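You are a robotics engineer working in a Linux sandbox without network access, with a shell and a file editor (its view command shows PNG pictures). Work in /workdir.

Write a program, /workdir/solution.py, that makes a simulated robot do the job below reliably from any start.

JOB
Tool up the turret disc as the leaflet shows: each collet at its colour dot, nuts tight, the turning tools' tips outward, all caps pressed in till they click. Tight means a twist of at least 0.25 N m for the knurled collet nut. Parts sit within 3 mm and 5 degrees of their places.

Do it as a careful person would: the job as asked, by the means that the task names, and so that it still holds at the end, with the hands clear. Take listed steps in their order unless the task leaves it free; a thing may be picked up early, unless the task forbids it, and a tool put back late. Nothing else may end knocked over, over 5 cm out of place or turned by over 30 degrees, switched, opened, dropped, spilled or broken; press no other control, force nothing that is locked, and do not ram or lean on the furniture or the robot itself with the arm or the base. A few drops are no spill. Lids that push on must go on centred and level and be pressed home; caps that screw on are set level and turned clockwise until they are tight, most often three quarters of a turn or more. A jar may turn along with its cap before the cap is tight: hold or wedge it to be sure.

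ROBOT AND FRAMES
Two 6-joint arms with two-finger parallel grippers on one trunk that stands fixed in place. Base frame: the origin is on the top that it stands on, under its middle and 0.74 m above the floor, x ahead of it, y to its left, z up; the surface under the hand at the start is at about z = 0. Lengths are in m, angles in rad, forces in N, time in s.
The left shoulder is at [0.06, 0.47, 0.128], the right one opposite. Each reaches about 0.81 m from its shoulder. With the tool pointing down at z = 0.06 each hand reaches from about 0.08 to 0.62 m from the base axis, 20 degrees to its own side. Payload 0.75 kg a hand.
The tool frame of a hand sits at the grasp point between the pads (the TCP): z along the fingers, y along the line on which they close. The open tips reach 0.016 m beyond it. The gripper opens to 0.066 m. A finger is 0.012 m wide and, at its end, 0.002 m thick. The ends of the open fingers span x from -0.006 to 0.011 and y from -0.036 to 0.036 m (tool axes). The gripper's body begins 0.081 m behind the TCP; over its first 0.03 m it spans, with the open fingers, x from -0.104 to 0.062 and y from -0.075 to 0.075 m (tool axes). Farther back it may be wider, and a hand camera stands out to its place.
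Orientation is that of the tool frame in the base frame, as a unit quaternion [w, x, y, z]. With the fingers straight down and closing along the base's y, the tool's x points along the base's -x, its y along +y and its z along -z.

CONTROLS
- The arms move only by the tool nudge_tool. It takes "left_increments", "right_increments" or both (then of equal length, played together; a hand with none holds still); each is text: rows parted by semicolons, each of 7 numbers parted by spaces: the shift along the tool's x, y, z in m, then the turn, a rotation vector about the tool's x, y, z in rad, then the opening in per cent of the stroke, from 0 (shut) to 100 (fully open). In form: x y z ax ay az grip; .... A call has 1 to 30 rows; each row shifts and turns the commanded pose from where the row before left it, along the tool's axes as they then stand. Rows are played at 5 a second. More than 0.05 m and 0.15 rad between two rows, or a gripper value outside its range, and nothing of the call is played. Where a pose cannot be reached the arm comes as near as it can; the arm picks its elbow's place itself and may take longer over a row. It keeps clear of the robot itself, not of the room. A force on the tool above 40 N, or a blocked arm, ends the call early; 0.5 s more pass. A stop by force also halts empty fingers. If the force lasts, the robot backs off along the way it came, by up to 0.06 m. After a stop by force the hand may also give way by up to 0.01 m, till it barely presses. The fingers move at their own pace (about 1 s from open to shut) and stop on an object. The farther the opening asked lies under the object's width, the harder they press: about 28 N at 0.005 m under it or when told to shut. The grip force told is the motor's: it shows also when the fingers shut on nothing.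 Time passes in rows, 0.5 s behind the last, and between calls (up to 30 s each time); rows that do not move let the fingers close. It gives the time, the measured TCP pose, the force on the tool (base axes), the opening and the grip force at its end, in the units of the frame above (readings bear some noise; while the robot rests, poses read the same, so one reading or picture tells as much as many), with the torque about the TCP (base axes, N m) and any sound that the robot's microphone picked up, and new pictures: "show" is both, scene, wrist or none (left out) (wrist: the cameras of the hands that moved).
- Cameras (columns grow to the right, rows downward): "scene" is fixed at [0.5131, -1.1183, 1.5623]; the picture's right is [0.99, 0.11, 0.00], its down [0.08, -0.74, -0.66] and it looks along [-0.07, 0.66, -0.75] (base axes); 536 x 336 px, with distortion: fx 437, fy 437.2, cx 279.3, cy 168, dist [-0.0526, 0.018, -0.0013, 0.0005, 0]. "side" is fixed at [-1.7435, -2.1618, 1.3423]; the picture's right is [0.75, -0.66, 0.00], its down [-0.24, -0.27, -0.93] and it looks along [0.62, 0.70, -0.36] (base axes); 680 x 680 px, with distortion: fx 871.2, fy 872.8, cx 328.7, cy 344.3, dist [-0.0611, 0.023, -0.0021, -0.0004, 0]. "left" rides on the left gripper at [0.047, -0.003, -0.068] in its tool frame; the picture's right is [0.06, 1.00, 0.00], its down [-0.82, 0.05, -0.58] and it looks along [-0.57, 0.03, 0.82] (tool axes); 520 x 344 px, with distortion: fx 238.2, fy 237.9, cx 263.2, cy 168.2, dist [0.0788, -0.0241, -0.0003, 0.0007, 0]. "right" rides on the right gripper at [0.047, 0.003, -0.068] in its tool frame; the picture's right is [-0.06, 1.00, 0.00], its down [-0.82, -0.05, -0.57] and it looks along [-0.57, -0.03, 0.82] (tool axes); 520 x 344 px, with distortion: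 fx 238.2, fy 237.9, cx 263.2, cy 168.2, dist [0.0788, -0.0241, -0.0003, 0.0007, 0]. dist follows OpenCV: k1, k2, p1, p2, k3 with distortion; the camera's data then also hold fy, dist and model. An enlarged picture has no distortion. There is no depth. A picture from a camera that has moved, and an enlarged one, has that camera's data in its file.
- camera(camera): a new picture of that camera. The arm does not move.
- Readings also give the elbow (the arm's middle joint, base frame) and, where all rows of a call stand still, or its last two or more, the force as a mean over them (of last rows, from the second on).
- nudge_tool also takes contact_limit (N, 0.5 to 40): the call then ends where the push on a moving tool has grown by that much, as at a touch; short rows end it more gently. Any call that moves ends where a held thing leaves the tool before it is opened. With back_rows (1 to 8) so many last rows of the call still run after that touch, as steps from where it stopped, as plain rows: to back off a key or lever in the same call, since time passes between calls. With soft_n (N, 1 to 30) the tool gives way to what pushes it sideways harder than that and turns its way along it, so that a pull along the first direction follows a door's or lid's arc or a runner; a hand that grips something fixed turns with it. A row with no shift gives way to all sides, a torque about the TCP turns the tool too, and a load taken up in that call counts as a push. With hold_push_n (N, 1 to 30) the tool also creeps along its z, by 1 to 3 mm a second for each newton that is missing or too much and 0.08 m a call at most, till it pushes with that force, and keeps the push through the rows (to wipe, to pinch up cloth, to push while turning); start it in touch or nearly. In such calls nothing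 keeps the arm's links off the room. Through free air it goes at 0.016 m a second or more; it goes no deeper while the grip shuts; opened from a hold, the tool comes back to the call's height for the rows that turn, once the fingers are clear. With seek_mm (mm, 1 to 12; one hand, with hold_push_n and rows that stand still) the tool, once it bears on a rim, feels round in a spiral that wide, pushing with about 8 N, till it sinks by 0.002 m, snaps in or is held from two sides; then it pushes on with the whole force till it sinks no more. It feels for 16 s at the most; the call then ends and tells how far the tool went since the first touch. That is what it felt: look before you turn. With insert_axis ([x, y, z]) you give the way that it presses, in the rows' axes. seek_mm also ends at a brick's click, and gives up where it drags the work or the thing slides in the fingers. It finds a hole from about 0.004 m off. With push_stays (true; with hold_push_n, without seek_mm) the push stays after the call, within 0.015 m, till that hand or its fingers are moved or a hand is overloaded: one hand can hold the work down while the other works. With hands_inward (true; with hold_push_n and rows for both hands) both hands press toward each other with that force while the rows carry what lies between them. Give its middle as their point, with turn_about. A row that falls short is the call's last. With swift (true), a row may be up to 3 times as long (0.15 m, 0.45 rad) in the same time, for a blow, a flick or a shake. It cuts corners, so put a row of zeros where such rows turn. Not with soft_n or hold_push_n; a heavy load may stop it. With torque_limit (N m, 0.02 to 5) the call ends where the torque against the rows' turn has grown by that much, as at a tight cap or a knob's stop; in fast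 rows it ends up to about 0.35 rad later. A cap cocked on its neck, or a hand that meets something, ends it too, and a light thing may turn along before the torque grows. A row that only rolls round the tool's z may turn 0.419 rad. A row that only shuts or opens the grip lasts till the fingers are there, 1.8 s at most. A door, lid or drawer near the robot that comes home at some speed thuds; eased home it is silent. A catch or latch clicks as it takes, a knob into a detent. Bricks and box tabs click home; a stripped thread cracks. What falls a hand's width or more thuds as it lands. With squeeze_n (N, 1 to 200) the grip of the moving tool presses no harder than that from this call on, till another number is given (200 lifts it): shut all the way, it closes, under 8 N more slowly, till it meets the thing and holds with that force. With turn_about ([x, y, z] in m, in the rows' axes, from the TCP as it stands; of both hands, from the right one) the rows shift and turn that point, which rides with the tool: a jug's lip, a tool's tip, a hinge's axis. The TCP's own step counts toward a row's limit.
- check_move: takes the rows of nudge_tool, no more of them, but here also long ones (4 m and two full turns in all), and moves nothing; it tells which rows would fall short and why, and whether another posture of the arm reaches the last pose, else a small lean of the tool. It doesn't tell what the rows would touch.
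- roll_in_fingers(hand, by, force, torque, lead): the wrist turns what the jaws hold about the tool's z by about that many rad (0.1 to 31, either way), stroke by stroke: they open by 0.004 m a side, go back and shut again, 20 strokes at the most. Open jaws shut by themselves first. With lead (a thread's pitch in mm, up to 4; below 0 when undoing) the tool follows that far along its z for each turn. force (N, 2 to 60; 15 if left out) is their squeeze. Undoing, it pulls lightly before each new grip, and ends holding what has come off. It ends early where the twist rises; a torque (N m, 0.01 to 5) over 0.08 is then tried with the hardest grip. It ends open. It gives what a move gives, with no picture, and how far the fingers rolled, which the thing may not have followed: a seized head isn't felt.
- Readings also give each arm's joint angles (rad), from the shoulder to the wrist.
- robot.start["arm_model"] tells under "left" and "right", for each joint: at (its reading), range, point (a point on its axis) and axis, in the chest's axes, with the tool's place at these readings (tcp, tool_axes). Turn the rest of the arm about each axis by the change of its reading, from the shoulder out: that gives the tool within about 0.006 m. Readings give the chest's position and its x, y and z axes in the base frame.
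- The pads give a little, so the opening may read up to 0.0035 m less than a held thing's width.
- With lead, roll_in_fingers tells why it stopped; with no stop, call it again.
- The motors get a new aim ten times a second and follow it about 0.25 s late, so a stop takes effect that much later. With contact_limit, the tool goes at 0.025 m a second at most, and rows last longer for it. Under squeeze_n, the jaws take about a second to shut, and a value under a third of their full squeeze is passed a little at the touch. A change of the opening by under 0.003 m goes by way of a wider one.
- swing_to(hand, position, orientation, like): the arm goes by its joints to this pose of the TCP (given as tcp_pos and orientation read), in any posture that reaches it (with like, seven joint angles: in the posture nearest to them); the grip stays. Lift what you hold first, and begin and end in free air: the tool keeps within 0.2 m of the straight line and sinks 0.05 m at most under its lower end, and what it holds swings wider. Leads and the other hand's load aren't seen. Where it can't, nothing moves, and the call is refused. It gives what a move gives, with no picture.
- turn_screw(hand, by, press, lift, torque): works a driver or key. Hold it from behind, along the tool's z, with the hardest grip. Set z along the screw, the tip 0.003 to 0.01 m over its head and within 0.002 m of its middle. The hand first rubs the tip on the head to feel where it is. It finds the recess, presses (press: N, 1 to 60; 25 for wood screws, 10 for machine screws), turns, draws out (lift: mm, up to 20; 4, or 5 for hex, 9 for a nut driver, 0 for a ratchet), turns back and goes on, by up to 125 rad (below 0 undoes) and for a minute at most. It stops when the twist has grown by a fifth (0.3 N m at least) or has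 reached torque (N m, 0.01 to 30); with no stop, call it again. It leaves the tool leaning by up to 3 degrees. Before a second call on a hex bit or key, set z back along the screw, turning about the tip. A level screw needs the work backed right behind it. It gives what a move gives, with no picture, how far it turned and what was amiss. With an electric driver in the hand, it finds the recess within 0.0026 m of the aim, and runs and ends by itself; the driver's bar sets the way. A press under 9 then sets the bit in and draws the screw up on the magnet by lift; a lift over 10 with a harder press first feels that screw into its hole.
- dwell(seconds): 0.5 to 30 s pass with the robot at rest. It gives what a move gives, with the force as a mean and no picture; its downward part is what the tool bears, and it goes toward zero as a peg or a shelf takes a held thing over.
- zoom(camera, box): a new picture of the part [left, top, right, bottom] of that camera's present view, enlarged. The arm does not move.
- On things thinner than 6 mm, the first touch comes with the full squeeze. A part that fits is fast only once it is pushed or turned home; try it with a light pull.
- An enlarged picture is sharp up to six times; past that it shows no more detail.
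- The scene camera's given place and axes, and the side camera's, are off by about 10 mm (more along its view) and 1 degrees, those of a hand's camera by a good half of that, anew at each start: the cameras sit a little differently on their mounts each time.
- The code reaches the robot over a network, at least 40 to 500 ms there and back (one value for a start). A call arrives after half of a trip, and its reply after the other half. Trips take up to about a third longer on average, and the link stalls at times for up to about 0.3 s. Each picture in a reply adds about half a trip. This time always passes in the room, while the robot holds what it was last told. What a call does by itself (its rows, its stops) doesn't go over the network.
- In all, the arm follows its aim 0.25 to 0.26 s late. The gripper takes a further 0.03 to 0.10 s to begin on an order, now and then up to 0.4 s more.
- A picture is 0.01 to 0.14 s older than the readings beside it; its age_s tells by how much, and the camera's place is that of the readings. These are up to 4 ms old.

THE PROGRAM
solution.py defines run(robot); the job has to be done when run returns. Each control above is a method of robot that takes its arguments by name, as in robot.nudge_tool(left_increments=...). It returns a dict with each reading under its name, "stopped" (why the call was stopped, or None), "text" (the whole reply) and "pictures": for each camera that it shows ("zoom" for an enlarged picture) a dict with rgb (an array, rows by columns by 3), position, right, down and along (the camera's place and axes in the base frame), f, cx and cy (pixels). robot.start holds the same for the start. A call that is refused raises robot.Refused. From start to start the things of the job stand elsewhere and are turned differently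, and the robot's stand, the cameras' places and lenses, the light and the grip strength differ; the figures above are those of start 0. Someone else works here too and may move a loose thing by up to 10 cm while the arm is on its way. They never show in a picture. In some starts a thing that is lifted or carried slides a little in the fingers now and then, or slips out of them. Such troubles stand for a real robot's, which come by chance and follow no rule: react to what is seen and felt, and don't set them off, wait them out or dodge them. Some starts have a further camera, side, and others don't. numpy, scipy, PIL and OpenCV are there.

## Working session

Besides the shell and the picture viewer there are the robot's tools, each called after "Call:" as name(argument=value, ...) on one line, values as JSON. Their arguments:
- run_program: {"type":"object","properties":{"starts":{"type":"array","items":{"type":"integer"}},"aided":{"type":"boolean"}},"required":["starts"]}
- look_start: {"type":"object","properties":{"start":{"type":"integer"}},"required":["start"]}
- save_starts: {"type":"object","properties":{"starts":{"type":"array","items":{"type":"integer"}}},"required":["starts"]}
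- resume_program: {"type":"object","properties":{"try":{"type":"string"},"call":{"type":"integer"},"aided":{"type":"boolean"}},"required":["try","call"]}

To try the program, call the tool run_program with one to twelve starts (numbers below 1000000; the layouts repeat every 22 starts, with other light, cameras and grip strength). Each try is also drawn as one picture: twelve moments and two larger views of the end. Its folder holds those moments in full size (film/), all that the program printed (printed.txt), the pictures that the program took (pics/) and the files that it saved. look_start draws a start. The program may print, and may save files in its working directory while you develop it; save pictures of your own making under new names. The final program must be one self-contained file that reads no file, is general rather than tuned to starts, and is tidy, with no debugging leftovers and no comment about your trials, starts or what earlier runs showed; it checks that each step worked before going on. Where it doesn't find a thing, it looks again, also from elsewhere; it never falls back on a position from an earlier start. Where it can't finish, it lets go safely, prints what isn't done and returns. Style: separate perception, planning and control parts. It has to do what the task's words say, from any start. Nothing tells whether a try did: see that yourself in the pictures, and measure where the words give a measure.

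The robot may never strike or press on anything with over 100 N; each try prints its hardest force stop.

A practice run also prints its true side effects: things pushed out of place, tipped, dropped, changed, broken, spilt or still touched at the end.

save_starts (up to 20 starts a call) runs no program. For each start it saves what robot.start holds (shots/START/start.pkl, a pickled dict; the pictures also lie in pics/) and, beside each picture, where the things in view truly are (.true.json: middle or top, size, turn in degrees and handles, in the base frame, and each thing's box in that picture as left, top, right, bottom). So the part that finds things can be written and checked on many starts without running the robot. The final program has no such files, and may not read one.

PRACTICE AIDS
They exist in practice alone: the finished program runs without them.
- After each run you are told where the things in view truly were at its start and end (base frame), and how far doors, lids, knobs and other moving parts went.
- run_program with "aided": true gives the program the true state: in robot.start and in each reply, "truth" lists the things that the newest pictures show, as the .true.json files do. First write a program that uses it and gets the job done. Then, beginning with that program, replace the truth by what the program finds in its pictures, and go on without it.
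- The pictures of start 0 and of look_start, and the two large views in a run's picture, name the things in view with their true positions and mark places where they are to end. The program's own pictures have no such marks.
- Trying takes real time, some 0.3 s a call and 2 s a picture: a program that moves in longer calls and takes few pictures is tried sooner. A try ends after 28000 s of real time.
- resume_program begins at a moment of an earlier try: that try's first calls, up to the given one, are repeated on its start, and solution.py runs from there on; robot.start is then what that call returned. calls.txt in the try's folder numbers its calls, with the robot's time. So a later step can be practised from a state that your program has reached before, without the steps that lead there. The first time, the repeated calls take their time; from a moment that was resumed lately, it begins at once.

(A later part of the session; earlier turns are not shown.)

```bash
cd /workdir && cat src/r_handling.py src/t_job.py
```

```text
# =============================================================================
# Control: taking, passing on and letting go
# =============================================================================

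class Handler:
    PRESENT, HELD = 0.33, 0.33

    def __init__(self, crew):
        self.crew, self.world = crew, crew.world

    def pick(self, thing, hold):
        """Take a thing from where it rests and lift it clear, unless it turns out to need another grasp."""
        arm = self.crew.arm_for(hold)
        expected, arm.opening = thing.frame, hold.opening
        self.crew.go(arm, hold.tool @ shift(z=-BACK_OFF))
        self.confirm(arm, thing)
        if thing.shape.moved(expected, thing.frame) > 7 * MM:
            return
        thing.frame = thing.frame @ inverse(expected) @ hold.frame
        obstacles = Obstacles(self.world.bodies(thing))
        rise = next((z for z in (0.04, 0.06) if obstacles.clearance(thing.shape, shift(z=z) @ thing.frame) > 4 * MM), 0.08)
        self.grab(arm, thing, hold.grasp)
        self.take_up(arm, thing, hold.grasp)
        self.world.handled.add(thing.kind)
        if not arm.glide(shift(z=rise) @ arm.tool, UP, step=0.014, give=0.03):
            raise Trouble(f"the {thing.kind.name} does not come up")

    def confirm(self, arm, thing):
        view = arm.zoom(apply(thing.frame, thing.shape.middle + 1.3 * (thing.shape.corners - thing.shape.middle)), 4)
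        score, frame = sight_resting(self.world, view, thing)
        if score < self.PRESENT:
            raise Trouble(f"the {thing.kind.name} is not where it was seen", thing.middle)
        thing.frame = frame

    def grab(self, arm, thing, grasp):
        """Bring the open fingers round a thing and shut them."""
        self.reach(arm, thing, thing.frame @ grasp.frame)
        self.shut(arm, thing, grasp.width)

    @staticmethod
    def reach(arm, thing, tool):
        arm.move([tool @ shift(z=-0.026)], straight=True, speed=0.1)
        if not arm.glide(tool @ shift(z=-MM), tool[:3, 2], PAD[:3, 3], step=6 * MM, give=7 * MM):
            raise Trouble(f"something keeps the {arm.side} hand from the {thing.kind.name}", thing.middle)

    @staticmethod
    def shut(arm, thing, width):
        arm.set_opening(0)
        if not -4 < arm.gap - width < 2:
            raise Trouble(f"the fingers shut to {arm.gap:.0f} mm on the {thing.kind.name}", thing.middle)

    @staticmethod
    def take_up(arm, thing, grasp):
        arm.held, arm.grasp = thing, grasp._replace(held=True)
        arm.grip = between_fingers(inverse(arm.tool) @ thing.frame, grasp)

    def check_grip(self, arm):
        """Look how the held part sits in the fingers; in doubt, against a second background too."""
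        thing, known, start = arm.held, between_fingers(arm.grip, arm.grasp), arm.tool
        corners = apply(thing.frame, thing.shape.corners)
        views = [arm.zoom(np.vstack([corners, corners - UP * 0.8 * slide_range(thing.shape)]), 4)]
        score, grip = sight_held(views, thing.shape, known)
        if score < self.HELD or thing.shape.moved(known, grip) > 4 * MM:
            self.crew.travel(arm, shift(*unit(arm.chain.shoulder - start[:3, 3]) * (0.035, 0.035, 0) + 0.025 * UP) @ start)
            corners = apply(thing.frame, thing.shape.corners)
            views.append(arm.zoom(np.vstack([corners, corners - UP * slide_range(thing.shape)]), 2.5))
            score, grip = sight_held(views, thing.shape, known)
            self.crew.travel(arm, start)
        arm.grip, arm.sure = grip if score > 0.8 * self.HELD else known, score > self.HELD
        thing.frame = arm.tool @ arm.grip

    @staticmethod
    def let_go(arm, opening, back_off=True):
        """Open the fingers and draw the hand back."""
        arm.held = None
        arm.set_opening(opening)
        if back_off:
            tool = arm.tool
            arm.glide(tool @ shift(z=-0.03), -tool[:3, 2], step=0.016, give=0.02)
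            arm.move([tool @ shift(z=-BACK_OFF)], straight=True, speed=0.12)

    def draw_clear(self, arm):
        """Take a hand that is among the things, or at the other hand, out the way it came."""
        other = self.crew.other(arm)
        bodies = self.world.bodies(arm.held) + ([] if arm.held else [(hand_shape(round(other.gap)), other.tool)])
        cramped = Obstacles(bodies).clearance_along(arm.moving_bodies(), [arm.tool]) < 0.015
        if arm.held and cramped:
            arm.glide(shift(z=0.04) @ arm.tool, UP, give=0.03)
        elif not arm.held and (cramped or arm.opening == 0):
            self.let_go(arm, arm.opening or min(arm.STROKE, arm.gap + 12), cramped)

    def set_down(self, hold):
        """Put the held part on the table."""
        arm = self.crew.arm_for(hold)
        self.crew.go(arm, raised(arm.chain, shift(z=0.02) @ hold.frame @ inverse(arm.grip), RUN_UP))
        self.check_grip(arm)
        tool, thing = hold.frame @ inverse(arm.grip), arm.held
        arm.move([shift(z=0.02) @ tool], straight=True, speed=0.07)
        if arm.glide(shift(z=4 * MM) @ tool, -UP, step=6 * MM):
            arm.glide(shift(z=-(4 if arm.sure else 12) * MM) @ tool, -UP, step=4 * MM, give=4 * MM, guided=True)
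        arm.relax()
        if arm.sure and arm.tool[2, 3] > tool[2, 3] + 8 * MM:
            raise Trouble(f"something lies where the {thing.kind.name} was to be put down", thing.middle)
        thing.frame = shift(*(thing.frame - hold.frame)[:2, 3]) @ hold.frame
        self.let_go(arm, hold.opening)

    def hand_over(self, giving, taking):
        """Pass the held part to the other hand."""
        giver, taker = self.crew.arm_for(giving), self.crew.arm_for(taking)
        thing = giver.held
        self.crew.go(giver, giving.tool)
        self.check_grip(giver)
        taker.opening = taking.opening
        self.crew.travel(taker, thing.frame @ taking.grasp.frame @ shift(z=-BACK_OFF))
        view = taker.zoom(apply(thing.frame, thing.shape.corners), 4)
        thing.frame = sight_offered(view, thing, giver.moving_bodies()[0][0], giver.tool).frame
        self.grab(taker, thing, taking.grasp)
        self.take_up(taker, thing, taking.grasp)
        self.let_go(giver, giving.opening)
        self.crew.park(giver)
# =============================================================================
# The job
# =============================================================================

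class Job:
    ATTEMPTS = 16

    def __init__(self, crew):
        self.crew, self.world = crew, crew.world
        self.chains = [arm.chain for arm in crew.arms]
        self.scout, self.handler = Scout(crew), Handler(crew)
        self.to_do = list(STEPS)
        self.holds = []   # what the hands are trying just now

    @staticmethod
    def source(arm):
        return InHand(arm.chain, arm.held.kind, arm.grasp._replace(frame=inverse(arm.grip)))

    def loose(self, kind):
        return [thing for thing in self.world.all_of(kind) if not thing.fitted]

    def fetch(self, step):
        """Pick up the part that can best be brought to the step's seat."""
        if not self.loose(step.kind):
            self.scout.hunt([step.kind] * (len(self.world.all_of(step.kind)) + 1), 4)
        if not self.loose(step.kind):
            raise GiveUp(f"no {step.kind.name} was found")
        thing, route = choose_part(self.world, self.chains, step, self.loose(step.kind))
        if route.cost == np.inf:
            raise Trouble(f"no hand can get at the {step.kind.name}", thing.middle)
        self.holds = [route.start]
        self.handler.pick(thing, route.start)

    def carry_on(self, fitter, arm):
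        """Take the held part one leg further."""
        thing = arm.held
        route = Router(self.world, self.chains, fitter.step, thing).onward(self.source(arm))
        self.holds = [hold for hold in (route.end, route.taker) if hold.chain]
        if route.way == "seat":
            fitter.insert(route.end)
        elif route.way == "air":
            self.handler.hand_over(route.end, route.taker)
        elif route.way:
            self.handler.set_down(route.end)
            if route.way == "anyhow" or not arm.sure:
                self.scout.look_again(thing.middle)
        else:
            raise Trouble(f"there is no way on for the {thing.kind.name}")

    def advance(self, step):
        """Do the next piece of a step's work; returns whether the step is done."""
        fitter = Fitter(self.crew, self.scout, self.handler, step)
        thing, arm = fitter.fitted(step.kind), next((arm for arm in self.crew.arms if arm.held), None)
        self.holds = []
        if thing and step.kind is NUT:
            fitter.tighten(thing)
        elif arm:
            self.carry_on(fitter, arm)
        elif not thing and not (step.kind in self.scout.missing(PARTS) and fitter.search_seat()):
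            self.fetch(step)
        return thing is not None

    def recover(self, trouble):
        """Draw the hands clear, and look again where things may have changed."""
        self.world.setbacks += [hold.tool for hold in self.holds]
        self.holds = []
        for arm in sorted(self.crew.arms, key=lambda arm: arm.held is not None):
            self.handler.draw_clear(arm)
        if trouble.spot is not None:
            self.scout.look_again(trouble.spot)

    def persist(self, what, attempt):
        """Repeat an attempt, recovering from what goes wrong, until it says that it is done."""
        self.world.setbacks, pending = [], None
        for _ in range(self.ATTEMPTS):
            try:
                if pending:
                    self.recover(pending)
                pending = None
                if attempt():
                    return
            except Trouble as trouble:
                print(f"{what}: {trouble}")
                pending = trouble
        raise GiveUp(f"too much went wrong with {what}")

    def work(self):
        self.persist("the survey", self.scout.survey)
        while self.to_do:
            self.persist(self.to_do[0], lambda: self.advance(self.to_do[0]))
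            del self.to_do[0]

    def withdraw(self):
        """Put down whatever is held, and take the hands clear."""
        for arm in sorted(self.crew.arms, key=lambda arm: arm.held is None):
            self.handler.draw_clear(arm)
            if arm.held:
                router, source = Router(self.world, self.chains, self.to_do[0], arm.held), self.source(arm)
                route = cheapest([router.aside([source]), router.anyhow(source)])
                if route.cost == np.inf:
                    raise Trouble(f"there is no safe place for the {arm.held.kind.name}")
                self.handler.set_down(route.end)
            self.crew.park(arm)
        return True


def run(robot):
    job = Job(Crew(robot))
    try:
        job.work()
    except (GiveUp, ArithmeticError, LookupError, ValueError) as reason:
        print(f"Stopped: {reason}")
    try:
        job.persist("clearing the hands", job.withdraw)
    except GiveUp as reason:
        print(f"Stopped: {reason}")
    print("Not done: " + "; ".join(map(str, job.to_do)) if job.to_do else "The disc is tooled up.")
```

```bash
cd /workdir && cat src/l_grasps.py src/k_clearance.py
```

```text
# =============================================================================
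# Planning: grasps
# =============================================================================

BACK_OFF = 0.07


class Grasp(NamedTuple):
    """A way to hold a part: the tool's pose in the part's frame, and the width that the fingers meet."""
    frame: np.ndarray
    width: float
    cost: float = 0.0
    family: tuple = ()   # the same for grasps that come from the same direction
    held: bool = False   # whether a hand has the part so just now


class Hold(NamedTuple):
    """An arm's grasp on a part that is at a certain pose, and the opening with which it comes and goes."""
    cost: float
    chain: Chain = None
    grasp: Grasp = None
    frame: np.ndarray = None
    opening: float = 0.0

    @property
    def tool(self):
        return self.frame @ self.grasp.frame


NO_HOLD = Hold(np.inf)


def cheapest(choices):
    return min(choices, key=lambda choice: choice[0])


def pitched(height, azimuth, pitch, bite):
    """The tool, pitched from a part's axis, with its fingertips `bite` beyond a point on that axis."""
    return (shift(z=height) @ turn(UP, azimuth) @ turn(Y_AXIS, pitch) @ POINTING_DOWN
            @ shift(-PAD_X, 0, bite - TIP_Z))


@lru_cache(maxsize=None)
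def grasps_of(kind):
    grasps = []
    pitches = np.union1d(np.arange(-170, 181, 10), (-25, -15, -5, 5, 15, 25))
    for band in kind.bands:
        azimuths = range(0, 360 // (kind.symmetry or 360), 360 // (band.sides or 24))
        heights = np.linspace(band.bottom + 3, band.top - 1, min(10, int((band.top - band.bottom) / 2.5) + 1))
        for height, bite, pitch in itertools.product(heights, (2.5, 6, 10), pitches):
            sine, cosine = abs(math.sin(pitch * DEG)) + 1e-6, math.cos(pitch * DEG)
            ahead, behind = min(bite / (abs(cosine) + 1e-6), 5.5 / sine), min(16, 6.5 / sine)
            below, above = (ahead, behind) if cosine > 0 else (behind, ahead)
            low, high = max(band.bottom, height - below), min(band.top, height + above)
            if high - low < 5:
                continue
            overhang = abs((low + high) / 2 - kind.shape.middle[2] / MM) * sine
            cost = (band.cost + 2.5 * ramp(high - low, 13, 5) + 0.2 * (pitch < 0) + 0.01 * overhang
                    + sine * ramp(bite, 9, 2.5) * (0.3 if band.sides else 1.2))
            grasps += [Grasp(pitched(height * MM, azimuth * DEG, pitch * DEG, bite * MM), band.width, cost,
                             (band, azimuth, pitch)) for azimuth in azimuths]
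    return grasps


def lowest_point(tools, tips_only=False):
    """How low the hand reaches at each of these poses."""
    corners = hand_shape(40).corners
    corners = corners[corners[:, 2] > 0] if tips_only else corners[ConvexHull(corners).vertices]
    return (tools[..., 2, :3] @ corners.T).min(axis=-1) + tools[..., 2, 3]


def crampedness(chain, tools):
    """A cost for fingers in the room round its own base that an arm keeps clear of."""
    costs, near = np.zeros(len(tools)), np.linalg.norm((tools[:, :3, 3] - chain.shoulder)[:, :2], axis=1) < 0.23
    fingers = hand_shape(56).skin[hand_shape(56).skin[:, 2] > -0.06][::8]
    spots = tools[near, None, :3, 3] + fingers @ tools[near, :3, :3].swapaxes(1, 2)
    gaps = np.maximum(np.linalg.norm((spots - chain.shoulder)[..., :2], axis=-1) - 0.112, spots[..., 2] - 0.08)
    costs[near] = 8 * ramp(gaps.min(axis=1), 0.02, -0.012)
    return costs


def foot_doubt(kind, grasp, eye):
    """How far the foot of a part that is held so may be from where it is seen to be from an eye on the hand."""
    grip = inverse(grasp.frame)
    points, tangents, weights = kind.shape.seen_from(apply(grasp.frame, eye))
    points = apply(grip, points)
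    weights = weights * ~finger_shape(grasp.width - 1.5).hides(eye + 3 * (points - eye), eye, MM)
    normals = unit(np.cross(points - eye, tangents @ grip[:3, :3].T))
    slopes, foot = (np.column_stack([ways[:, ::2], np.cross(spots - PAD[:3, 3], ways)[:, 1]])
                    for spots, ways in ((points, normals), (grip[None, :3, 3], np.cross(Y_AXIS, grip[None, :3, 2]))))
    information = slopes.T @ (slopes * weights[:, None]) / MM ** 2 + np.diag(1 / np.square([2 * MM, 2 * MM, 6 * DEG]))
    return math.sqrt(foot[0] @ np.linalg.solve(information, foot[0]))


DRAWBACKS = {}


def drawbacks(chain, kind, grasp):
    """A cost for a hand that sees little of its part or comes near the rest of it; infinite where the two would meet."""
    key = chain, kind, grasp.frame.tobytes()
    if key not in DRAWBACKS and not grasp.held:
        alone, hand = Obstacles([(kind.shape, np.eye(4))], table=False), hand_shape(round(grasp.width) + 3)
        DRAWBACKS[key] = next((cost for deeper, cost in ((0, np.inf), (2.5, 0.5))
                               if alone.clearance(hand, grasp.frame @ shift(z=deeper * MM)) < 0.9 * MM), 0.0)
        if DRAWBACKS[key] < np.inf:
            doubt = max(foot_doubt(kind, grasp, apply(chain.true_mount(), (0, down, 0))) for down in (-5 * MM, 5 * MM))
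            DRAWBACKS[key] += min(1.5, ramp(doubt, 0.8 * MM, 3 * MM))
    return 0.0 if grasp.held else DRAWBACKS[key]


def way_in(tool):
    return [tool @ shift(z=-back) for back in (0, 0.012, 0.028, 0.048, BACK_OFF)]


def hand_at(opening):
    return [(hand_shape(round(opening)), np.eye(4))]


def least_gap(leeway):
    return 0.0 if leeway else 1.2 * MM


class Options:
    """How well one arm can use each grasp on a part at each of some places.

    places[p] lists the poses, all alike to look at, that the part may have at place p. rise is how far
    it travels straight up from there or down to there; floor is the level of what it stands on or in;
    lean is the cost of a tool at 45 degrees, and blind that of a camera that looks past what lies below.
    With leeway, as for a part that is already in the hand, the arm may go nearer to its limits and to things.
    """

    def __init__(self, chain, obstacles, kind, grasps, places, rise=0.0, floor=0.0, lean=0.4, blind=0.0, leeway=False):
        self.chain, self.obstacles, self.kind, self.grasps = chain, obstacles, kind, grasps
        self.places, self.rise, self.floor = np.array(places), rise, floor
        self.leeway = leeway or grasps[0].held
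        self.least_gap = least_gap(self.leeway)
        self.own = np.array([grasp.cost for grasp in grasps])
        self.rough = self.awkwardness(self.places @ np.array([grasp.frame for grasp in grasps])[:, None, None], lean, blind)
        self.bound = self.rough.min(axis=2)
        self.known = {}

    def awkwardness(self, tools, lean, blind):
        costs = np.full(tools.shape[:-2], np.inf)
        downward = (tools[..., 2, 2] < 0.2) & (tools[..., 2, 3] > -TIP_Z)
        downward[downward] = lowest_point(tools[downward], tips_only=True) > self.floor + self.least_gap
        downward[downward] = lowest_point(tools[downward]) > self.least_gap
        tools = tools[downward]
        ends = [tools, shift(z=self.rise) @ tools, tools @ shift(z=-BACK_OFF * 0.7)]
        joints = [self.chain.joints_for(end) for end in ends]
        swings = np.max([np.abs(q - joints[0]).max(axis=-1) for q in joints], axis=0)
        strains = [self.chain.strain(end, self.kind in HOLDERS, self.leeway) for end in ends]
        costs[downward] = (np.max(strains, axis=0) + ramp(swings, 0.45, 0.9)
                           + np.where(swings > 0.9 + 0.2 * self.leeway, np.inf, 0)
                           + lean * (np.arccos(np.clip(-tools[:, 2, 2], -1, 1)) / (45 * DEG)) ** 2
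                           + blind * ramp(tools[:, 2, :3] @ self.chain.mount[:3, 2], -0.65, -0.3)
                           + self.obstacles.wariness(tools) + crampedness(self.chain, tools))
        return costs

    def best(self, i, place=0):
        """The best hold with grasp i at a place; its cost leaves out the grasp's own."""
        if (i, place) not in self.known:
            grasp, hold = self.grasps[i], NO_HOLD
            costs = self.rough[i, place] + drawbacks(self.chain, self.kind, grasp)
            for k in np.argsort(costs):
                if costs[k] >= hold.cost - 0.1:
                    break
                frame = self.places[place, k]
                crowding, opening = self.crowding(frame @ grasp.frame, grasp.width)
                hold = cheapest([hold, Hold(costs[k] + crowding, self.chain, grasp, frame, opening)])
            self.known[i, place] = hold
        return self.known[i, place]

    def crowding(self, tool, width):
        """The cost of the hand's nearness to other things, and the opening that makes it least."""
        least = self.obstacles.clearance_along(hand_at(width), [tool])
        if least < self.least_gap:
            return np.inf, 0
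        rising = line(tool, shift(z=self.rise) @ tool, 0.02)[1:]
        least = min(least, self.obstacles.clearance_along(hand_at(width), rising) + 2 * MM)
        costs = []
        for narrowness, more in enumerate((16, 8, 4) if self.leeway else (16, 8)):
            opening = min(66, round(width) + more)
            room = min(least, self.obstacles.clearance_along(hand_at(opening), way_in(tool)))
            costs.append((1.5 * ramp(room, 7 * MM, MM) + 0.6 * narrowness if room > self.least_gap else np.inf, opening))
            if room >= least:
                break
        return min(costs)


class InHand:
    """The one option for a part that an arm already holds."""

    def __init__(self, chain, kind, grasp):
        self.chain, self.kind, self.grasps = chain, kind, [grasp._replace(cost=0.0)]
        self.own, self.bound, self.least_gap = np.zeros(1), np.zeros((1, 1)), least_gap(True)

    def best(self, i, place=0):
        return Hold(0.0, self.chain, self.grasps[0])


def best_grasp(stages, place=0, patience=250):
    """The cost of the grasp that serves all the stages best, and its hold at each of them."""
    own = stages[0].own
    bounds = own + sum(stage.bound[:, place] for stage in stages)
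    best = (np.inf, [NO_HOLD] * len(stages))
    for count, i in enumerate(np.argsort(bounds)):
        if bounds[i] >= best[0] - 0.015 * count or (count > patience and best[0] < np.inf):
            break
        cost, holds = own[i], []
        for stage in stages:
            if cost < best[0]:
                holds.append(stage.best(i, place))
                cost += holds[-1].cost
        best = cheapest([best, (cost, holds)])
    return best


def best_place(sides, costs, patience=25):
    """The cost of the place that suits all the sides best, each with a grasp of its own, and their holds."""
    bounds = costs + sum((side.own[:, None] + side.bound).min(axis=0) for side in sides)
    best = (np.inf, [NO_HOLD] * len(sides))
    for count, place in enumerate(np.argsort(bounds)[:patience]):
        if bounds[place] >= best[0] - 0.15 * count:
            break
        results = [best_grasp([side], place) for side in sides]
        best = cheapest([best, (costs[place] + sum(cost for cost, _ in results), [holds[0] for _, holds in results])])
    return best


def shortlist(stage, allowed, count=10):
    """Good grasps from different directions that work at a stage, with its cost added to theirs."""
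    bounds = np.where(allowed, stage.own + stage.bound[:, 0], np.inf)
    tries, chosen = Counter(), {}
    for i in np.argsort(bounds):
        grasp = stage.grasps[i]
        if bounds[i] == np.inf or len(chosen) == count or sum(tries.values()) > 150:
            break
        if grasp.family not in chosen and tries[grasp.family] < 8 and drawbacks(stage.chain, stage.kind, grasp) < np.inf:
            tries[grasp.family] += 1
            if stage.best(i).cost < np.inf:
                chosen[grasp.family] = grasp._replace(cost=grasp.cost + stage.best(i).cost)
    return list(chosen.values())
# =============================================================================
# Planning: clearance and paths
# =============================================================================

ROOMY = 0.03
TRAVEL_HEIGHT = 0.095


class Obstacles:
    """The table, the given (shape, pose) bodies, and tool poses that have not worked."""

    def __init__(self, bodies, table=True, setbacks=()):
        self.table, self.setbacks = table, setbacks
        self.bodies = [(shape, inverse(frame), apply(frame, shape.skin)) for shape, frame in bodies]
        self.centres = np.array([apply(frame, shape.middle) for shape, frame in bodies]).reshape(-1, 3)
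        self.radii = np.array([shape.radius for shape, _ in bodies])

    def clearance(self, shape, frame):
        """The smallest gap between a shape and the obstacles, counted up to ROOMY."""
        corners, back = apply(frame, shape.corners), inverse(frame)
        gap = min(ROOMY, corners[:, 2].min()) if self.table else ROOMY
        bounds = shape.distance_to(apply(back, self.centres)) - self.radii
        for i in np.argsort(bounds):
            if bounds[i] > gap or gap < -ROOMY / 10:
                break
            other, into, skin = self.bodies[i]
            local = apply(back, skin)
            local = local[((local > shape.bounds[0] - gap) & (local < shape.bounds[1] + gap)).all(axis=1)]
            gap = min(gap, other.distance_to(apply(into, corners)).min(), shape.distance_to(local).min(initial=gap))
        return gap

    def wariness(self, tools):
        """A cost for each tool pose that is like one that has not worked."""
        costs = np.zeros(len(tools))
        for failed in self.setbacks:
            local = inverse(failed) @ tools
            costs += 2 * ((np.linalg.norm(local[:, :3, 3], axis=1) < 0.02) & (local[:, 2, 2] > 0.95) & (local[:, 1, 1] > 0.8))
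        return costs

    def clearance_along(self, moving, tools):
        """The smallest gap over some tool poses; moving lists (shape, pose in the tool)."""
        gap = ROOMY
        for tool in tools:
            for shape, frame in moving:
                gap = min(gap, self.clearance(shape, tool @ frame))
            if gap < 0:
                break
        return gap


def line(start, end, step=0.012):
    count = int(np.linalg.norm(end[:3, 3] - start[:3, 3]) / step) + 2
    return [blend(start, end, share) for share in np.linspace(0, 1, count)]


def arc(chain, start, end, step=0.06):
    """Tool poses on the way that the joints take from one pose to another."""
    a, b = chain.joints_for(start), chain.joints_for(end)
    count = int((np.abs(b - a) * (1, 1, 0.8, 0.5, 0.5, 0.3)).max() / step) + 2
    return [chain.links(q)[2] for q in np.linspace(a, b, count)]


def raised(chain, tool, height):
    """The pose lifted, and drawn in toward the shoulder or tilted as far as the arm's length and its joints need."""
    longest = np.clip(chain.stretch(tool), 0.935, 0.97)
    tool = shift(z=height) @ tool
    inward = unit((chain.shoulder - tool[:3, 3]) * (1, 1, 0))
    for _ in range(50):
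        if chain.stretch(tool) > longest:
            tool = shift(*inward * 5 * MM) @ tool
    for _ in range(3):
        tool = pose(tool[:3, 3], chain.links(chain.allowed(chain.joints_for(tool)))[2][:3, :3])
    return tool


def plan_path(chain, obstacles, moving, start, end, lowest):
    """Waypoints, joined by joint moves, that lead from start to end with room to spare; or None.

    All but short ways keep the hand and its load above the given height.
    """
    at_ends = np.array([min(0.018, obstacles.clearance_along(moving, [tool])) for tool in (start, end)])

    def is_clear(a, b, share=1.0):
        for tool in arc(chain, a, b)[1:]:
            away = np.array([np.linalg.norm(tool[:3, 3] - place[:3, 3]) for place in (start, end)])
            need = min(0.018, *(at_ends - 0.2 * np.abs(at_ends) - MM + 0.1 * away))
            if obstacles.clearance_along(moving, [tool]) < min(need, share * need):
                return False
        return True

    def above(tool, level):
        rise = level - min(apply(tool @ frame, shape.corners)[:, 2].min() for shape, frame in moving)
        return [raised(chain, tool, rise)] if rise > 0.01 else []

    if np.abs(chain.joints_for(start) - chain.joints_for(end)).max() < 0.2 and is_clear(start, end):
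        return [end]
    for share, level in itertools.product((1, 0.4, 0.1), (lowest, 0.14, 0.19, 0.24, 0.29)):
        out, back = above(start, max(level, lowest)), above(end, max(level, lowest))
        between = (start[:3, 3] + end[:3, 3]) / 2
        upright = raised(chain, pose(between * (1, 1, 0), POINTING_DOWN[:3, :3]), level + 0.1)
        for stops in (out + back, out + [upright] + back):
            if all(is_clear(p, q, share) for p, q in zip([start] + stops, stops + [end])):
                return stops + [end]
    return None
```

```bash
cd /workdir && cat src/p_arm.py src/n_routes.py
```

```text
# =============================================================================
# Control: one arm
# =============================================================================

class Trouble(Exception):
    """A step did not go as it should; spot is where things may no longer be as they were seen."""

    def __init__(self, message, spot=None):
        super().__init__(message)
        self.spot = spot


class GiveUp(Exception):
    """The job cannot be finished."""


def rows_through(poses):
    """Steps along the tool's own axes that lead through the poses, none of them too long for a row."""
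    steps = []
    for a, b in zip(poses, poses[1:]):
        whole = untwist(inverse(a) @ b)
        count = math.ceil(max(np.linalg.norm(whole[:3]) / 0.048, np.linalg.norm(whole[3:]) / 0.145, 1))
        steps += [untwist(inverse(blend(a, b, k / count)) @ blend(a, b, (k + 1) / count)) for k in range(count)]
    return steps


class Link:
    """The robot, and its latest reply."""

    def __init__(self, robot):
        self.robot = robot
        self.reply = robot.start
        self.snaps = 0

    def call(self, control, **arguments):
        try:
            reply = getattr(self.robot, control)(**arguments)
        except self.robot.Refused as refusal:
            raise Trouble(f"{control} was refused: {refusal}") from refusal
        if "out of reach" in reply["text"] and not reply["stopped"]:
            reply = {**reply, "stopped": "a pose was out of reach"}
        self.reply = {**self.reply, **reply}
        self.snaps += "snap" in str(reply.get("heard"))
        return reply


class Arm:
    STROKE = 66.0
    TOUCH = 4.5   # a force that tells a touch from the joints' friction

    def __init__(self, link, side):
        self.link, self.side = link, side
        self.chain = Chain(link.reply, side)
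        self.command = self.joints   # the joint angles that the motors aim at, less the arm's sag
        self.opening = self.STROKE
        self.lens = HandView(link.reply["pictures"][side], self.chain, link.reply)
        self.held = None    # the thing in the fingers
        self.grasp = None   # how it was meant to be held
        self.grip = None    # its pose in the tool's frame
        self.sure = False   # whether that pose was plainly seen

    @property
    def reading(self):
        return self.chain.read_tool(self.link.reply)

    @property
    def joints(self):
        return self.chain.joints_for(self.reading)

    @property
    def tool(self):
        """Where the tool truly is."""
        return self.chain.true_tool(self.reading)

    @property
    def idle_command(self):
        """The command, as far as the joints' play accounts for it."""
        play = self.chain.play(self.joints)
        return self.joints + np.clip(self.command - self.joints, -play, play)

    @property
    def push(self):
        """How much farther than that the command lies beyond the tool."""
        return (self.chain.links(self.command)[2] - self.chain.links(self.idle_command)[2])[:3, 3]

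    @property
    def gap(self):
        return self.link.reply[self.side + "_finger_gap"] / MM

    @property
    def force(self):
        return np.array(self.link.reply[self.side + "_wrist_force"])

    @property
    def torque(self):
        return np.array(self.link.reply[self.side + "_wrist_torque"])

    def moving_bodies(self):
        hand = (hand_shape(round(self.gap)), np.eye(4))
        return [hand, (self.held.shape, self.grip)] if self.held else [hand]

    def send(self, steps, **options):
        """Play steps of the tool, each along its own axes; returns the last reply."""
        opening = min(100.0, 100 * self.opening / self.STROKE)
        rows = [" ".join(f"{value:.6f}" for value in (*step, opening)) for step in steps]
        for first in range(0, len(rows), 30):
            last = first + 30 >= len(rows)
            arguments = {**options, "show": options.get("show", "none") if last else "none"}
            reply = self.link.call("nudge_tool", **{self.side + "_increments": ";".join(rows[first:first + 30])}, **arguments)
            if reply["stopped"]:
                self.command = self.joints
                break
        if self.held:
            self.held.frame = self.tool @ self.grip
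            if self.gap < self.grasp.width - 6 or "left the tool" in (reply["stopped"] or ""):
                thing, self.held = self.held, None
                thing.frame = shift(z=-thing.frame[2, 3]) @ thing.frame
                raise Trouble(f"the {thing.kind.name} slipped from the {self.side} hand", thing.middle)
        return reply

    def rest(self, rows=1, **options):
        return self.send([np.zeros(6)] * rows, **options)

    def set_opening(self, opening, **options):
        self.opening = opening
        return self.rest(**options)

    def move(self, waypoints, straight=False, speed=0.2, near=False, **options):
        """Go through true tool poses, by straight lines or by the joints, allowing for the joints' play.

        What the arm falls short by is put down to its sag, unless it is near things that it may touch.
        """
        chain = self.chain
        before, lead, steps = self.joints, self.idle_command - self.joints, []
        for waypoint in waypoints:
            goal = chain.allowed(chain.joints_for(chain.reading_for(waypoint)))
            swing, play = np.abs(goal - before), chain.play(goal)
            way = np.sign(goal - before) * (swing > 0.12 * play)
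            lead = np.where(way != 0, way * np.clip(np.maximum(way * lead, 0.4 * swing), 0.3 * play, play), lead)
            steps += self.steps_between(self.command, before + lead, goal + lead, straight, speed)
            if waypoint is not waypoints[-1]:
                steps.append(np.zeros(6))
            before, self.command = goal, goal + lead
        reply = self.send(steps, **options)
        if not near and not reply["stopped"]:
            self.command = np.where(swing > 0.05, self.joints + lead, self.idle_command)
        return reply

    def steps_between(self, command, a, b, straight, speed):
        """Rows that take the command, which is now near the joint angles a, from there to b."""
        start, end = self.chain.links(a)[2], self.chain.links(b)[2]
        turning = max(0.55 * np.abs(b - a).max(), np.linalg.norm(rotvec(start[:3, :3].T @ end[:3, :3])))
        heavy = self.held is not None and self.held.kind in HOLDERS
        caution = min(4, 1 + ramp(self.chain.stretch(np.array([start, end])).max(), 0.93 - 0.04 * heavy, 0.96 - 0.04 * heavy))
        count = max(1, math.ceil(caution * max(turning / 0.089, np.linalg.norm((end - start)[:3, 3]) / speed * 5)))
        times = np.linspace(0, 1, count + 1)[1:]
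        shares = times - 0.6 * np.sin(2 * math.pi * times) / (2 * math.pi)
        poses = [blend(start, end, share) if straight else self.chain.links(a + (b - a) * share)[2] for share in shares]
        return rows_through([self.chain.links(command)[2]] + poses)

    def steer(self, motion):
        """Move the command by a motion given in the base frame; returns whether nothing stopped the arm."""
        command = self.chain.links(self.command)[2]
        self.command = self.chain.joints_for(motion @ command)
        return not self.send(rows_through([command, motion @ command]))["stopped"]

    def nudge(self, offset):
        return self.steer(shift(*offset))

    def held_back(self, way, give):
        """Whether something keeps the tool from following its command along a way, by more than give."""
        return self.push @ way > give + (0 if self.force @ way < -self.TOUCH else 0.01)

    def relax(self):
        """Take off whatever push the arm exerts."""
        if np.linalg.norm(self.push) > 1.5 * MM:
            self.nudge(-self.push)

    def glide(self, target, way, point=(0, 0, 0), step=0.012, give=5 * MM, guided=False):
        """Go along a line till a point that rides with the tool is level with its place in the target pose.

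        Each step also mends the point's error across the line, unless the tool is left to whatever guides it.
        Returns False, with the push taken off, where something holds the tool back by more than give.
        """
        error = apply(target, point) - apply(self.tool, point)
        for _ in range(math.ceil(error @ way / step) + 8):
            short = error @ way
            if short < 0.5 * MM:
                break
            free = self.nudge((error - way * short) * (not guided) + way * min(step, short + 0.5 * MM))
            error = apply(target, point) - apply(self.tool, point)
            if not free or self.held_back(way, give):
                self.relax()
                break
        return error @ way < 2.5 * MM

    def view(self):
        reply = self.link.call("camera", camera=self.side)
        return HandView(reply["pictures"][self.side], self.chain, self.link.reply)

    def zoom(self, points, most=6.0):
        """An enlarged view that holds the points."""
        pixels = self.lens.project(apply(inverse(self.tool @ self.chain.true_mount()), points))
        reply = self.link.call("zoom", camera=self.side, box=self.lens.box_round(pixels, most))
        return HandView(reply["pictures"]["zoom"], self.chain, self.link.reply)


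class Crew:
    """Both arms, moving among the things of the world and keeping out of each other's way."""

    def __init__(self, robot):
        self.link = Link(robot)
        self.arms = [Arm(self.link, side) for side in ("left", "right")]
        self.world = World([arm.chain for arm in self.arms])
        self.lowest = VANTAGE_HEIGHT - 0.035   # travel stays this high till the table's things are known

    def other(self, arm):
        return self.arms[1 - self.arms.index(arm)]

    def arm_for(self, hold):
        return next(arm for arm in self.arms if arm.chain is hold.chain)

    def path(self, arm, goal):
        other = self.other(arm)
        bodies = self.world.bodies(arm.held) + [(hand_shape(round(other.gap)), other.tool)]
        return plan_path(arm.chain, Obstacles(bodies), arm.moving_bodies(), arm.tool, goal, self.lowest)

    def travel(self, arm, goal):
        """Move an arm to a pose, round the things and the other hand."""
        path = self.path(arm, goal)
        if path is None:
            raise Trouble(f"the {arm.side} arm has no clear way")
        reply = arm.move(path)
        if reply["stopped"]:
            raise Trouble(f"the {arm.side} arm was stopped on its way: {reply['stopped']}", arm.tool[:3, 3])

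    def park(self, arm):
        if np.linalg.norm(arm.tool[:3, 3] - vantage(arm.chain, 0.2)[:3, 3]) > 0.03:
            self.travel(arm, vantage(arm.chain, 0.2))

    def go(self, arm, goal):
        """Move an arm to a pose, with the other one out of the way."""
        other = self.other(arm)
        if (other.tool[1, 3] - goal[1, 3]) * np.sign(other.chain.shoulder[1]) < 0.4 or abs(other.tool[1, 3]) < 0.3:
            if self.path(other, vantage(other.chain, 0.2)) is None:
                self.park(arm)
            self.park(other)
        self.travel(arm, goal)
# =============================================================================
# Planning: how a part gets to its place
# =============================================================================

class Route(NamedTuple):
    """The next leg of a part's way: to its "seat", to the "table" or there "anyhow", or through the "air" to the taker."""
    cost: float
    way: str = ""
    start: Hold = NO_HOLD
    end: Hold = NO_HOLD
    taker: Hold = NO_HOLD


NO_ROUTE = Route(np.inf)
HOVER = 24    # how many millimetres above its seat's mouth a part is held while the seat is looked at
RUN_UP = 0.032   # a straight way of this length takes up the joints' play


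@lru_cache(maxsize=None)
def meeting_places():
    """Poses, above everything on the disc, at which a part may change hands."""
    turns = [turn(UP, yaw * DEG) @ turn(Y_AXIS, tilt * DEG) @ turn(UP, spin * DEG)
             for yaw in range(0, 360, 30) for tilt in range(0, 181, 30) for spin in range(0, 360, 30)]
    return np.array([shift(x, y, 0.22) @ turned for x in (0.24, 0.34) for y in (-0.06, 0.06) for turned in turns])


def free_spots(world, bodies, chains, count=14):
    """Roomy places on the table that the arms reach easily, and what each costs."""
    inside = cv2.erode(world.on_table.astype(np.uint8), np.ones((25, 25)))[::4, ::4] > 0
    spots = world.grid[::4, ::4][inside & (world.grid[::4, ::4, 0] > 0.09)]
    room = np.min([shape.distance_to(apply(inverse(frame), spots + UP * height))
                   for shape, frame in bodies for height in (0.01, 0.04)], axis=0)
    costs = 2 * ramp(room, 0.11, 0.045)
    for chain in chains:
        costs += ramp(np.abs(np.linalg.norm((spots - chain.shoulder)[:, :2], axis=1) - 0.4), 0.05, 0.25)
    chosen = []
    for i in np.argsort(costs):
        if len(chosen) < count and room[i] > 0.045 and all(np.linalg.norm(spots[i] - spots[k]) > 0.055 for k in chosen):
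            chosen.append(i)
    return spots[chosen], costs[chosen]


class Router:
    """Finds the best way for one part to its seat: in one grasp if that is easy, else by a change of grasp."""

    EASY = 5.0
    CHANGE = 3.0

    def __init__(self, world, chains, step, thing, leeway=False):
        self.world, self.chains, self.step, self.thing, self.leeway = world, chains, step, thing, leeway
        self.kind, self.target = step.kind, world.all_of(DISC)[0].frame @ step.place
        self.bodies = world.bodies(thing)
        self.obstacles = Obstacles(self.bodies, setbacks=world.setbacks)

    def options(self, chain, grasps, frames, slants=(0,), **details):
        places = [np.vstack([self.kind.twins(frame @ turn(UP, slant * DEG)) for slant in slants]) for frame in frames]
        return Options(chain, self.obstacles, self.kind, grasps, places, leeway=self.leeway, **details)

    def at_seat(self, chain, grasps, short=0.0):
        entry, over = self.step.entry * MM, self.step.over * MM
        return self.options(chain, grasps, [shift(z=short) @ self.target], rise=entry + over + HOVER * MM - short,
                            lean=1.2, blind=2, floor=self.target[2, 3] + entry * (not over))

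    @cached_property
    def seats(self):
        return {chain: self.at_seat(chain, grasps_of(self.kind)) for chain in self.chains}

    @cached_property
    def picks(self):
        """Each arm's options to take the part. In a nook a square shank may be taken aslant: the jaws square it."""
        slants = range(-12, 13, 2) if self.leeway and self.kind.symmetry == 1 else (0,)
        return [self.options(chain, grasps_of(self.kind), [self.thing.frame], slants, rise=0.04,
                             floor=self.world.ground(self.thing.middle)) for chain in self.chains]

    def direct(self, sources):
        """The best route in one grasp. A part that is already held may be left to sink the last of its way."""
        routes = []
        for source in sources:
            seats = [(0, self.seats[source.chain])] if not isinstance(source, InHand) else [
                (extra, self.at_seat(source.chain, source.grasps, short * MM))
                for extra, short in ((0, 3), (3, max(5, 0.4 * self.step.entry)))]
            for extra, seat in seats:
                cost, holds = best_grasp([source, seat])
                routes.append(Route(cost + extra, "seat", *holds))
        return cheapest(routes)

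    def indirect(self, sources, best):
        """The best route with a change of grasp, or the given one if that is no worse."""
        upright, *other_rests = self.kind.rests
        searches = [lambda source: self.by_air(source)]
        if self.kind.stands:
            searches.insert(0, lambda source: self.by_table(source, upright))
        searches += [lambda source, rest=rest: self.by_table(source, rest) for rest in other_rests]
        for count, search in enumerate(searches):
            if best.cost > self.EASY + 4 * count:
                best = cheapest([best] + [search(source) for source in sources])
        return best

    def on_table(self, stage, rest, frames):
        """The options to put down, or take up, the part in a resting pose with a grasp that suits the stage."""
        tools = self.kind.twins(rest) @ np.array([grasp.frame for grasp in stage.grasps])[:, None]
        grasps = shortlist(stage, (lowest_point(tools) > stage.least_gap).any(axis=1))
        return grasps and self.options(stage.chain, grasps, frames, rise=0.03)

    def by_table(self, source, rest, onward=True):
        """Put the part down; with onward, so that an arm can take it from there straight to its seat."""
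        routes = [NO_ROUTE]
        rolls = abs(rest[2, 2]) < 0.9 and not self.kind.symmetry
        for seat in self.seats.values() if onward else [source]:
            if np.isinf(seat.bound).all() or np.isinf(source.bound).all():
                continue
            spots, costs = free_spots(self.world, self.bodies, {source.chain, seat.chain})
            headings = self.kind.headings(rest, 30 * DEG)
            frames = [shift(*spot) @ turn(UP, angle) @ rest for spot in spots for angle in headings]
            sides = [self.on_table(stage, rest, frames) for stage in ((source, seat) if onward else (source,))]
            if frames and all(sides):
                cost, (end, *_) = best_place(sides, np.repeat(costs, len(headings)))
                if cost < np.inf:
                    routes.append(Route(cost + self.CHANGE + 3 * rolls, "table", self.start_for(source, end), end))
        return cheapest(routes)

    @staticmethod
    def start_for(source, hold):
        return source.best(next(i for i, grasp in enumerate(source.grasps) if grasp.frame is hold.grasp.frame))

    def by_air(self, source):
        """Hand the part to the other arm, in a grasp with which that one can seat it."""
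        seat = next(options for chain, options in self.seats.items() if chain is not source.chain)
        gives, takes = self.sample(source), self.sample(seat)
        if not len(gives) or not len(takes):
            return NO_ROUTE
        spins = self.kind.twins(np.eye(4), 4)
        give_tools = np.array([source.grasps[i].frame for i in gives])
        take_tools = spins[:, None] @ np.array([seat.grasps[i].frame for i in takes])
        give_costs, take_costs = ((stage.own + stage.bound[:, 0])[some] for stage, some in ((source, gives), (seat, takes)))
        pairs = self.nearness(give_tools, take_tools)
        tries = 150
        while tries:
            spin, a, b = np.unravel_index((pairs + give_costs[:, None] + take_costs).argmin(), pairs.shape)
            if np.isinf(pairs[spin, a, b] + give_costs[a] + take_costs[b]):
                break
            start, end = source.best(gives[a]), seat.best(takes[b])
            exact = source.own[gives[a]] + start.cost, seat.own[takes[b]] + end.cost
            if exact != (give_costs[a], take_costs[b]):
                give_costs[a], take_costs[b] = exact
                continue
            route = self.meeting(start, end._replace(grasp=end.grasp._replace(frame=take_tools[spin, b])))
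            if route.cost < np.inf:
                return route._replace(cost=route.cost + sum(exact) + pairs[spin, a, b] + self.CHANGE + 1)
            alike = [[stage.grasps[i].family == hold.grasp.family for i in some]
                     for stage, some, hold in ((source, gives, start), (seat, takes, end))]
            pairs[spin][np.ix_(*alike)] += 0.4
            pairs[spin, a, b] = np.inf
            tries -= 1
        return NO_ROUTE

    @staticmethod
    def sample(stage, most=900):
        """The numbers of some grasps that may work at a stage, drawn more densely from the better ones."""
        bounds = stage.own + stage.bound[:, 0]
        order = np.argsort(bounds)[:np.isfinite(bounds).sum()]
        ranks = np.linspace(0, 1, most, endpoint=False) ** 2 * len(order)
        return order[np.unique(ranks.astype(int))] if len(order) > most else order

    @staticmethod
    def nearness(gives, takes):
        """A rough cost for how near two hands on one part come to each other."""
        pads = [(tools @ (PAD_X, 0, TIP_Z - 5 * MM, 1))[..., 2].astype(np.float32) for tools in (gives, takes)]
        apart = np.abs(pads[0][:, None] - pads[1][:, None])
        facing, crossed = (gives[:, :3, axis].astype(np.float32) @ takes[..., :3, axis].swapaxes(1, 2).astype(np.float32)
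                           for axis in (2, 1))
        costs = 2 * ramp(facing, -0.5, 0.1) + 2 * ramp(apart, 0.028, 0.012) * (0.3 + 0.7 * crossed ** 2)
        return np.where((facing > 0.2) | ((apart < 0.013) & (np.abs(crossed) > 0.5)), np.inf, costs)

    def meeting(self, giver, taker):
        """The route by which one hold's hand passes the part to the other's, if they leave each other room."""
        room = ROOMY
        for mover, stayer in ((giver, taker), (taker, giver)):
            still = Obstacles([(hand_shape(round(stayer.grasp.width)), stayer.grasp.frame)], table=False)
            room = min(room, still.clearance_along(hand_at(mover.grasp.width + 12), way_in(mover.grasp.frame)))
        if room < 4 * MM:
            return NO_ROUTE
        frames = meeting_places() @ shift(*-self.kind.shape.middle)
        sides = [Options(hold.chain, self.obstacles, self.kind, [hold.grasp._replace(cost=0.0)], frames[:, None], lean=0.1)
                 for hold in (giver, taker)]
        wrists = [(frames @ hold.grasp.frame @ (0, 0, -hold.chain.hand, 1))[:, 1] for hold in (giver, taker)]
        apart = (wrists[0] - wrists[1]) * np.sign(giver.chain.shoulder[1])
        cost, holds = best_place(sides, np.where(apart > 0.2, ramp(apart, 0.3, 0.2), np.inf))
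        if cost == np.inf:
            return NO_ROUTE
        end, taking = (hold._replace(opening=min(66, hold.grasp.width + 12)) for hold in holds)
        return Route(cost + ramp(room, 10 * MM, 4 * MM), "air", giver, end, taking)

    def aside(self, sources):
        """Put the part down in a roomier place, upright if that can be done."""
        routes = [self.by_table(source, rest, onward=False) for rest in self.kind.free_rests for source in sources]
        return cheapest(routes)

    def anyhow(self, source):
        """Bring a held part as near to the table as the hand can, whichever way up that leaves it."""
        tool = POINTING_DOWN
        frame = tool @ inverse(source.grasps[0].frame)
        lowest = min(apply(frame, self.kind.shape.corners)[:, 2].min(), lowest_point(tool) - 3 * MM)
        route = self.by_table(source, shift(z=-lowest) @ frame, onward=False)
        return route._replace(way=route.way and "anyhow")

    def onward(self, source):
        """The best next leg for a part that is held."""
        route = self.indirect([source], self.direct([source]))
        route = route if route.cost < np.inf else self.aside([source])
        return route if route.cost < np.inf else self.anyhow(source)


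def choose_part(world, chains, step, things):
    """Which of some loose parts is best brought to a step's seat, and by which route."""
    for leeway in (False, True):
        routers = [Router(world, chains, step, thing, leeway) for thing in things]
        route, chosen = min(((router.direct(router.picks), router) for router in routers), key=lambda pair: pair[0].cost)
        for router in routers:
            better = router.indirect(router.picks, route)
            if better is not route:
                route, chosen = better, router
        if route.cost == np.inf:
            route, chosen = min(((router.aside(router.picks), router) for router in routers), key=lambda pair: pair[0].cost)
        if route.cost < np.inf:
            break
    return chosen.thing, route
```

```bash
cd /workdir && grep -n -i "cap\|reach" runs/043_start161/dev.txt | head -60 | cut -c1-220; cat tmp/rv.py; ls runs | grep 161
```

```text
2:[137] == the orange cap in the middle t=344 real 350
3:[137] pick orange cap [454.5 358.7  48.8] up 1.0 l p0 h12 w52 c0.0 o66
6:[150] insert the orange cap in the middle l p0 h13 w52 c0.0 o66
11:[171] == the blue cap at station 3 t=404 real 383
12:[171] pick blue cap [287.8 484.8  12.4] up 1.0 l p0 h14 w32 c0.0 o48
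15:[183] insert the blue cap at station 3 l p0 h13 w32 c0.7 o48
20:[206] == the blue cap at station 6 t=445 real 411
21:[206] pick blue cap [274.8 320.2  12.9] up 1.0 l p0 h14 w32 c0.0 o48
24:[218] insert the blue cap at station 6 l p0 h13 w32 c0.2 o48
29:[239] == the blue cap at station 8 t=485 real 435
30:[239] pick blue cap [ 93.6 380.4  16.3] up 1.0 l p14 h14 w32 c12.1 o48
32:[242]      a pose was out of reach
33:[243]      a pose was out of reach
34:[243] TROUBLE something keeps the left hand from the blue cap
35:[265] pick blue cap [ 94.1 382.8  16.7] up 1.0 l p39 h16 w32 c13.9 o48
37:[269]      a pose was out of reach
38:[269] TROUBLE something keeps the left hand from the blue cap
39:[296] pick blue cap [ 94.7 382.8  17.1] up 1.0 l p19 h14 w32 c15.2 o48
41:[299]      a pose was out of reach
42:[302]      a pose was out of reach
43:[302] TROUBLE something keeps the left hand from the blue cap
44:[324] pick blue cap [ 94.1 382.9  17.1] up 1.0 l p39 h16 w32 c16.1 o48
46:[328]      a pose was out of reach
47:[328] TROUBLE something keeps the left hand from the blue cap
48:[355] pick blue cap [ 95.1 382.2  16.9] up 1.0 l p19 h14 w32 c17.9 o48
50:[358]      a pose was out of reach
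51:[360]      a pose was out of reach
52:[360] TROUBLE something keeps the left hand from the blue cap
55:[383] pick blue cap [ 94.3 381.9  17.1] up 1.0 l p14 h16 w32 c19.9 o48
57:[386]      a pose was out of reach
58:[387]      a pose was out of reach
59:[387] TROUBLE something keeps the left hand from the blue cap
60:[409] pick blue cap [ 94.8 382.6  16.5] up 1.0 l p39 h16 w32 c17.6 o48
62:[413]      a pose was out of reach
63:[413] TROUBLE something keeps the left hand from the blue cap
64:[440] pick blue cap [ 94.7 382.1  17.1] up 1.0 l p39 h16 w32 c19.8 o48
66:[444]      a pose was out of reach
67:[444] TROUBLE something keeps the left hand from the blue cap
68:[471] pick blue cap [ 94.8 382.3  17.2] up 1.0 l p19 h14 w32 c21.8 o48
70:[474]      a pose was out of reach
71:[475]      a pose was out of reach
72:[475] GAVE UP too much went wrong with the blue cap at station 8
exec(open('/workdir/tmp/dev.py').read())
KINDS={k.name:k for k in [DISC,PLATE,RACK,LEAFLET,MAST,ARM_BASE,*PARTS]}
class Run:
    def __init__(s,name):
        s.dir='/workdir/runs/'+name; s.D=D=pickle.load(open(s.dir+'/log.pkl','rb'))
        files=sorted((f for f in glob.glob(s.dir+'/pics/*.png') if int(os.path.basename(f).split('_')[0])>0),key=lambda f:int(os.path.basename(f).split('_')[0]))
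        calls=[c for c in D['log'] if c[4]]; files=files[len(files)-len(calls):] if len(files)>len(calls) and D['log'][0][0]>1 else files
        s.files={c[0]:f for c,f in zip(calls,files)}; s.log={c[0]:c for c in D['log']}
        s.chains={k:Chain(D['start'],k) for k in('left','right')}
        if D['states']:
            for c,d in zip(s.chains.values(),list(D['states'].values())[-1]['arms']): c.errors=d['errors']; c.camera_gains=d['gains']; c.calibrated=True
    def reply(s,n):
        r=dict(s.D['start'])
        for k in range(n-6,n+1):
            if k in s.log: r.update(s.log[k][3])
        return r
    def side(s,n): return s.log[n][2]['camera']
    def view(s,n):
        c=s.log[n]; p=dict(list(c[4].values())[0],rgb=cv2.imread(s.files[n])[:,:,::-1].copy())
        return HandView(p,s.chains[s.side(n)],s.reply(n))
    def tool(s,n,side=None):
        c=s.chains[side or s.side(n)]; r=c.read_tool(s.reply(n)); return c.true_tool(r)
    def state(s,n): return s.D['states'][max(k for k in s.D['states'] if k<=n)]
    def world(s,n):
        S=s.state(n); W=World(s.chains.values()); W.things=[Thing(KINDS[k],d['frame']) for k,d in S['things']]; W.on_table=S['on_table']
        for t,(k,d) in zip(W.things,S['things']): vars(t).update(d)
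        return W
    def notes(s,tag): return sorted(int(os.path.basename(f)[1:5]) for f in glob.glob(s.dir+'/n*_%s.png'%tag))
    def held(s,n):
        S=s.state(n); a=S['arms'][s.side(n)=='right']
        return (KINDS[S['things'][a['held']][0]],a['grip'],a['grasp']) if a['held'] is not None else (None,None,None)
def big(view,items,scale=2,crop=None):
    im=(np.clip((view.rgb[:,:,::-1]/255.)**0.6,0,1)*255).astype(np.uint8)
    im=cv2.resize(im,None,fx=scale,fy=scale,interpolation=cv2.INTER_CUBIC)
    for k,(shape,F) in enumerate(items):
        for u,v in (outline_in(view,shape,inverse(view.frame)@F)[1]+.5)*scale-.5: cv2.circle(im,(int(round(u)),int(round(v))),1,[(0,0,255),(0,255,255),(255,0,255)][k%3],-1)
    return im
040_start161
043_start161
```

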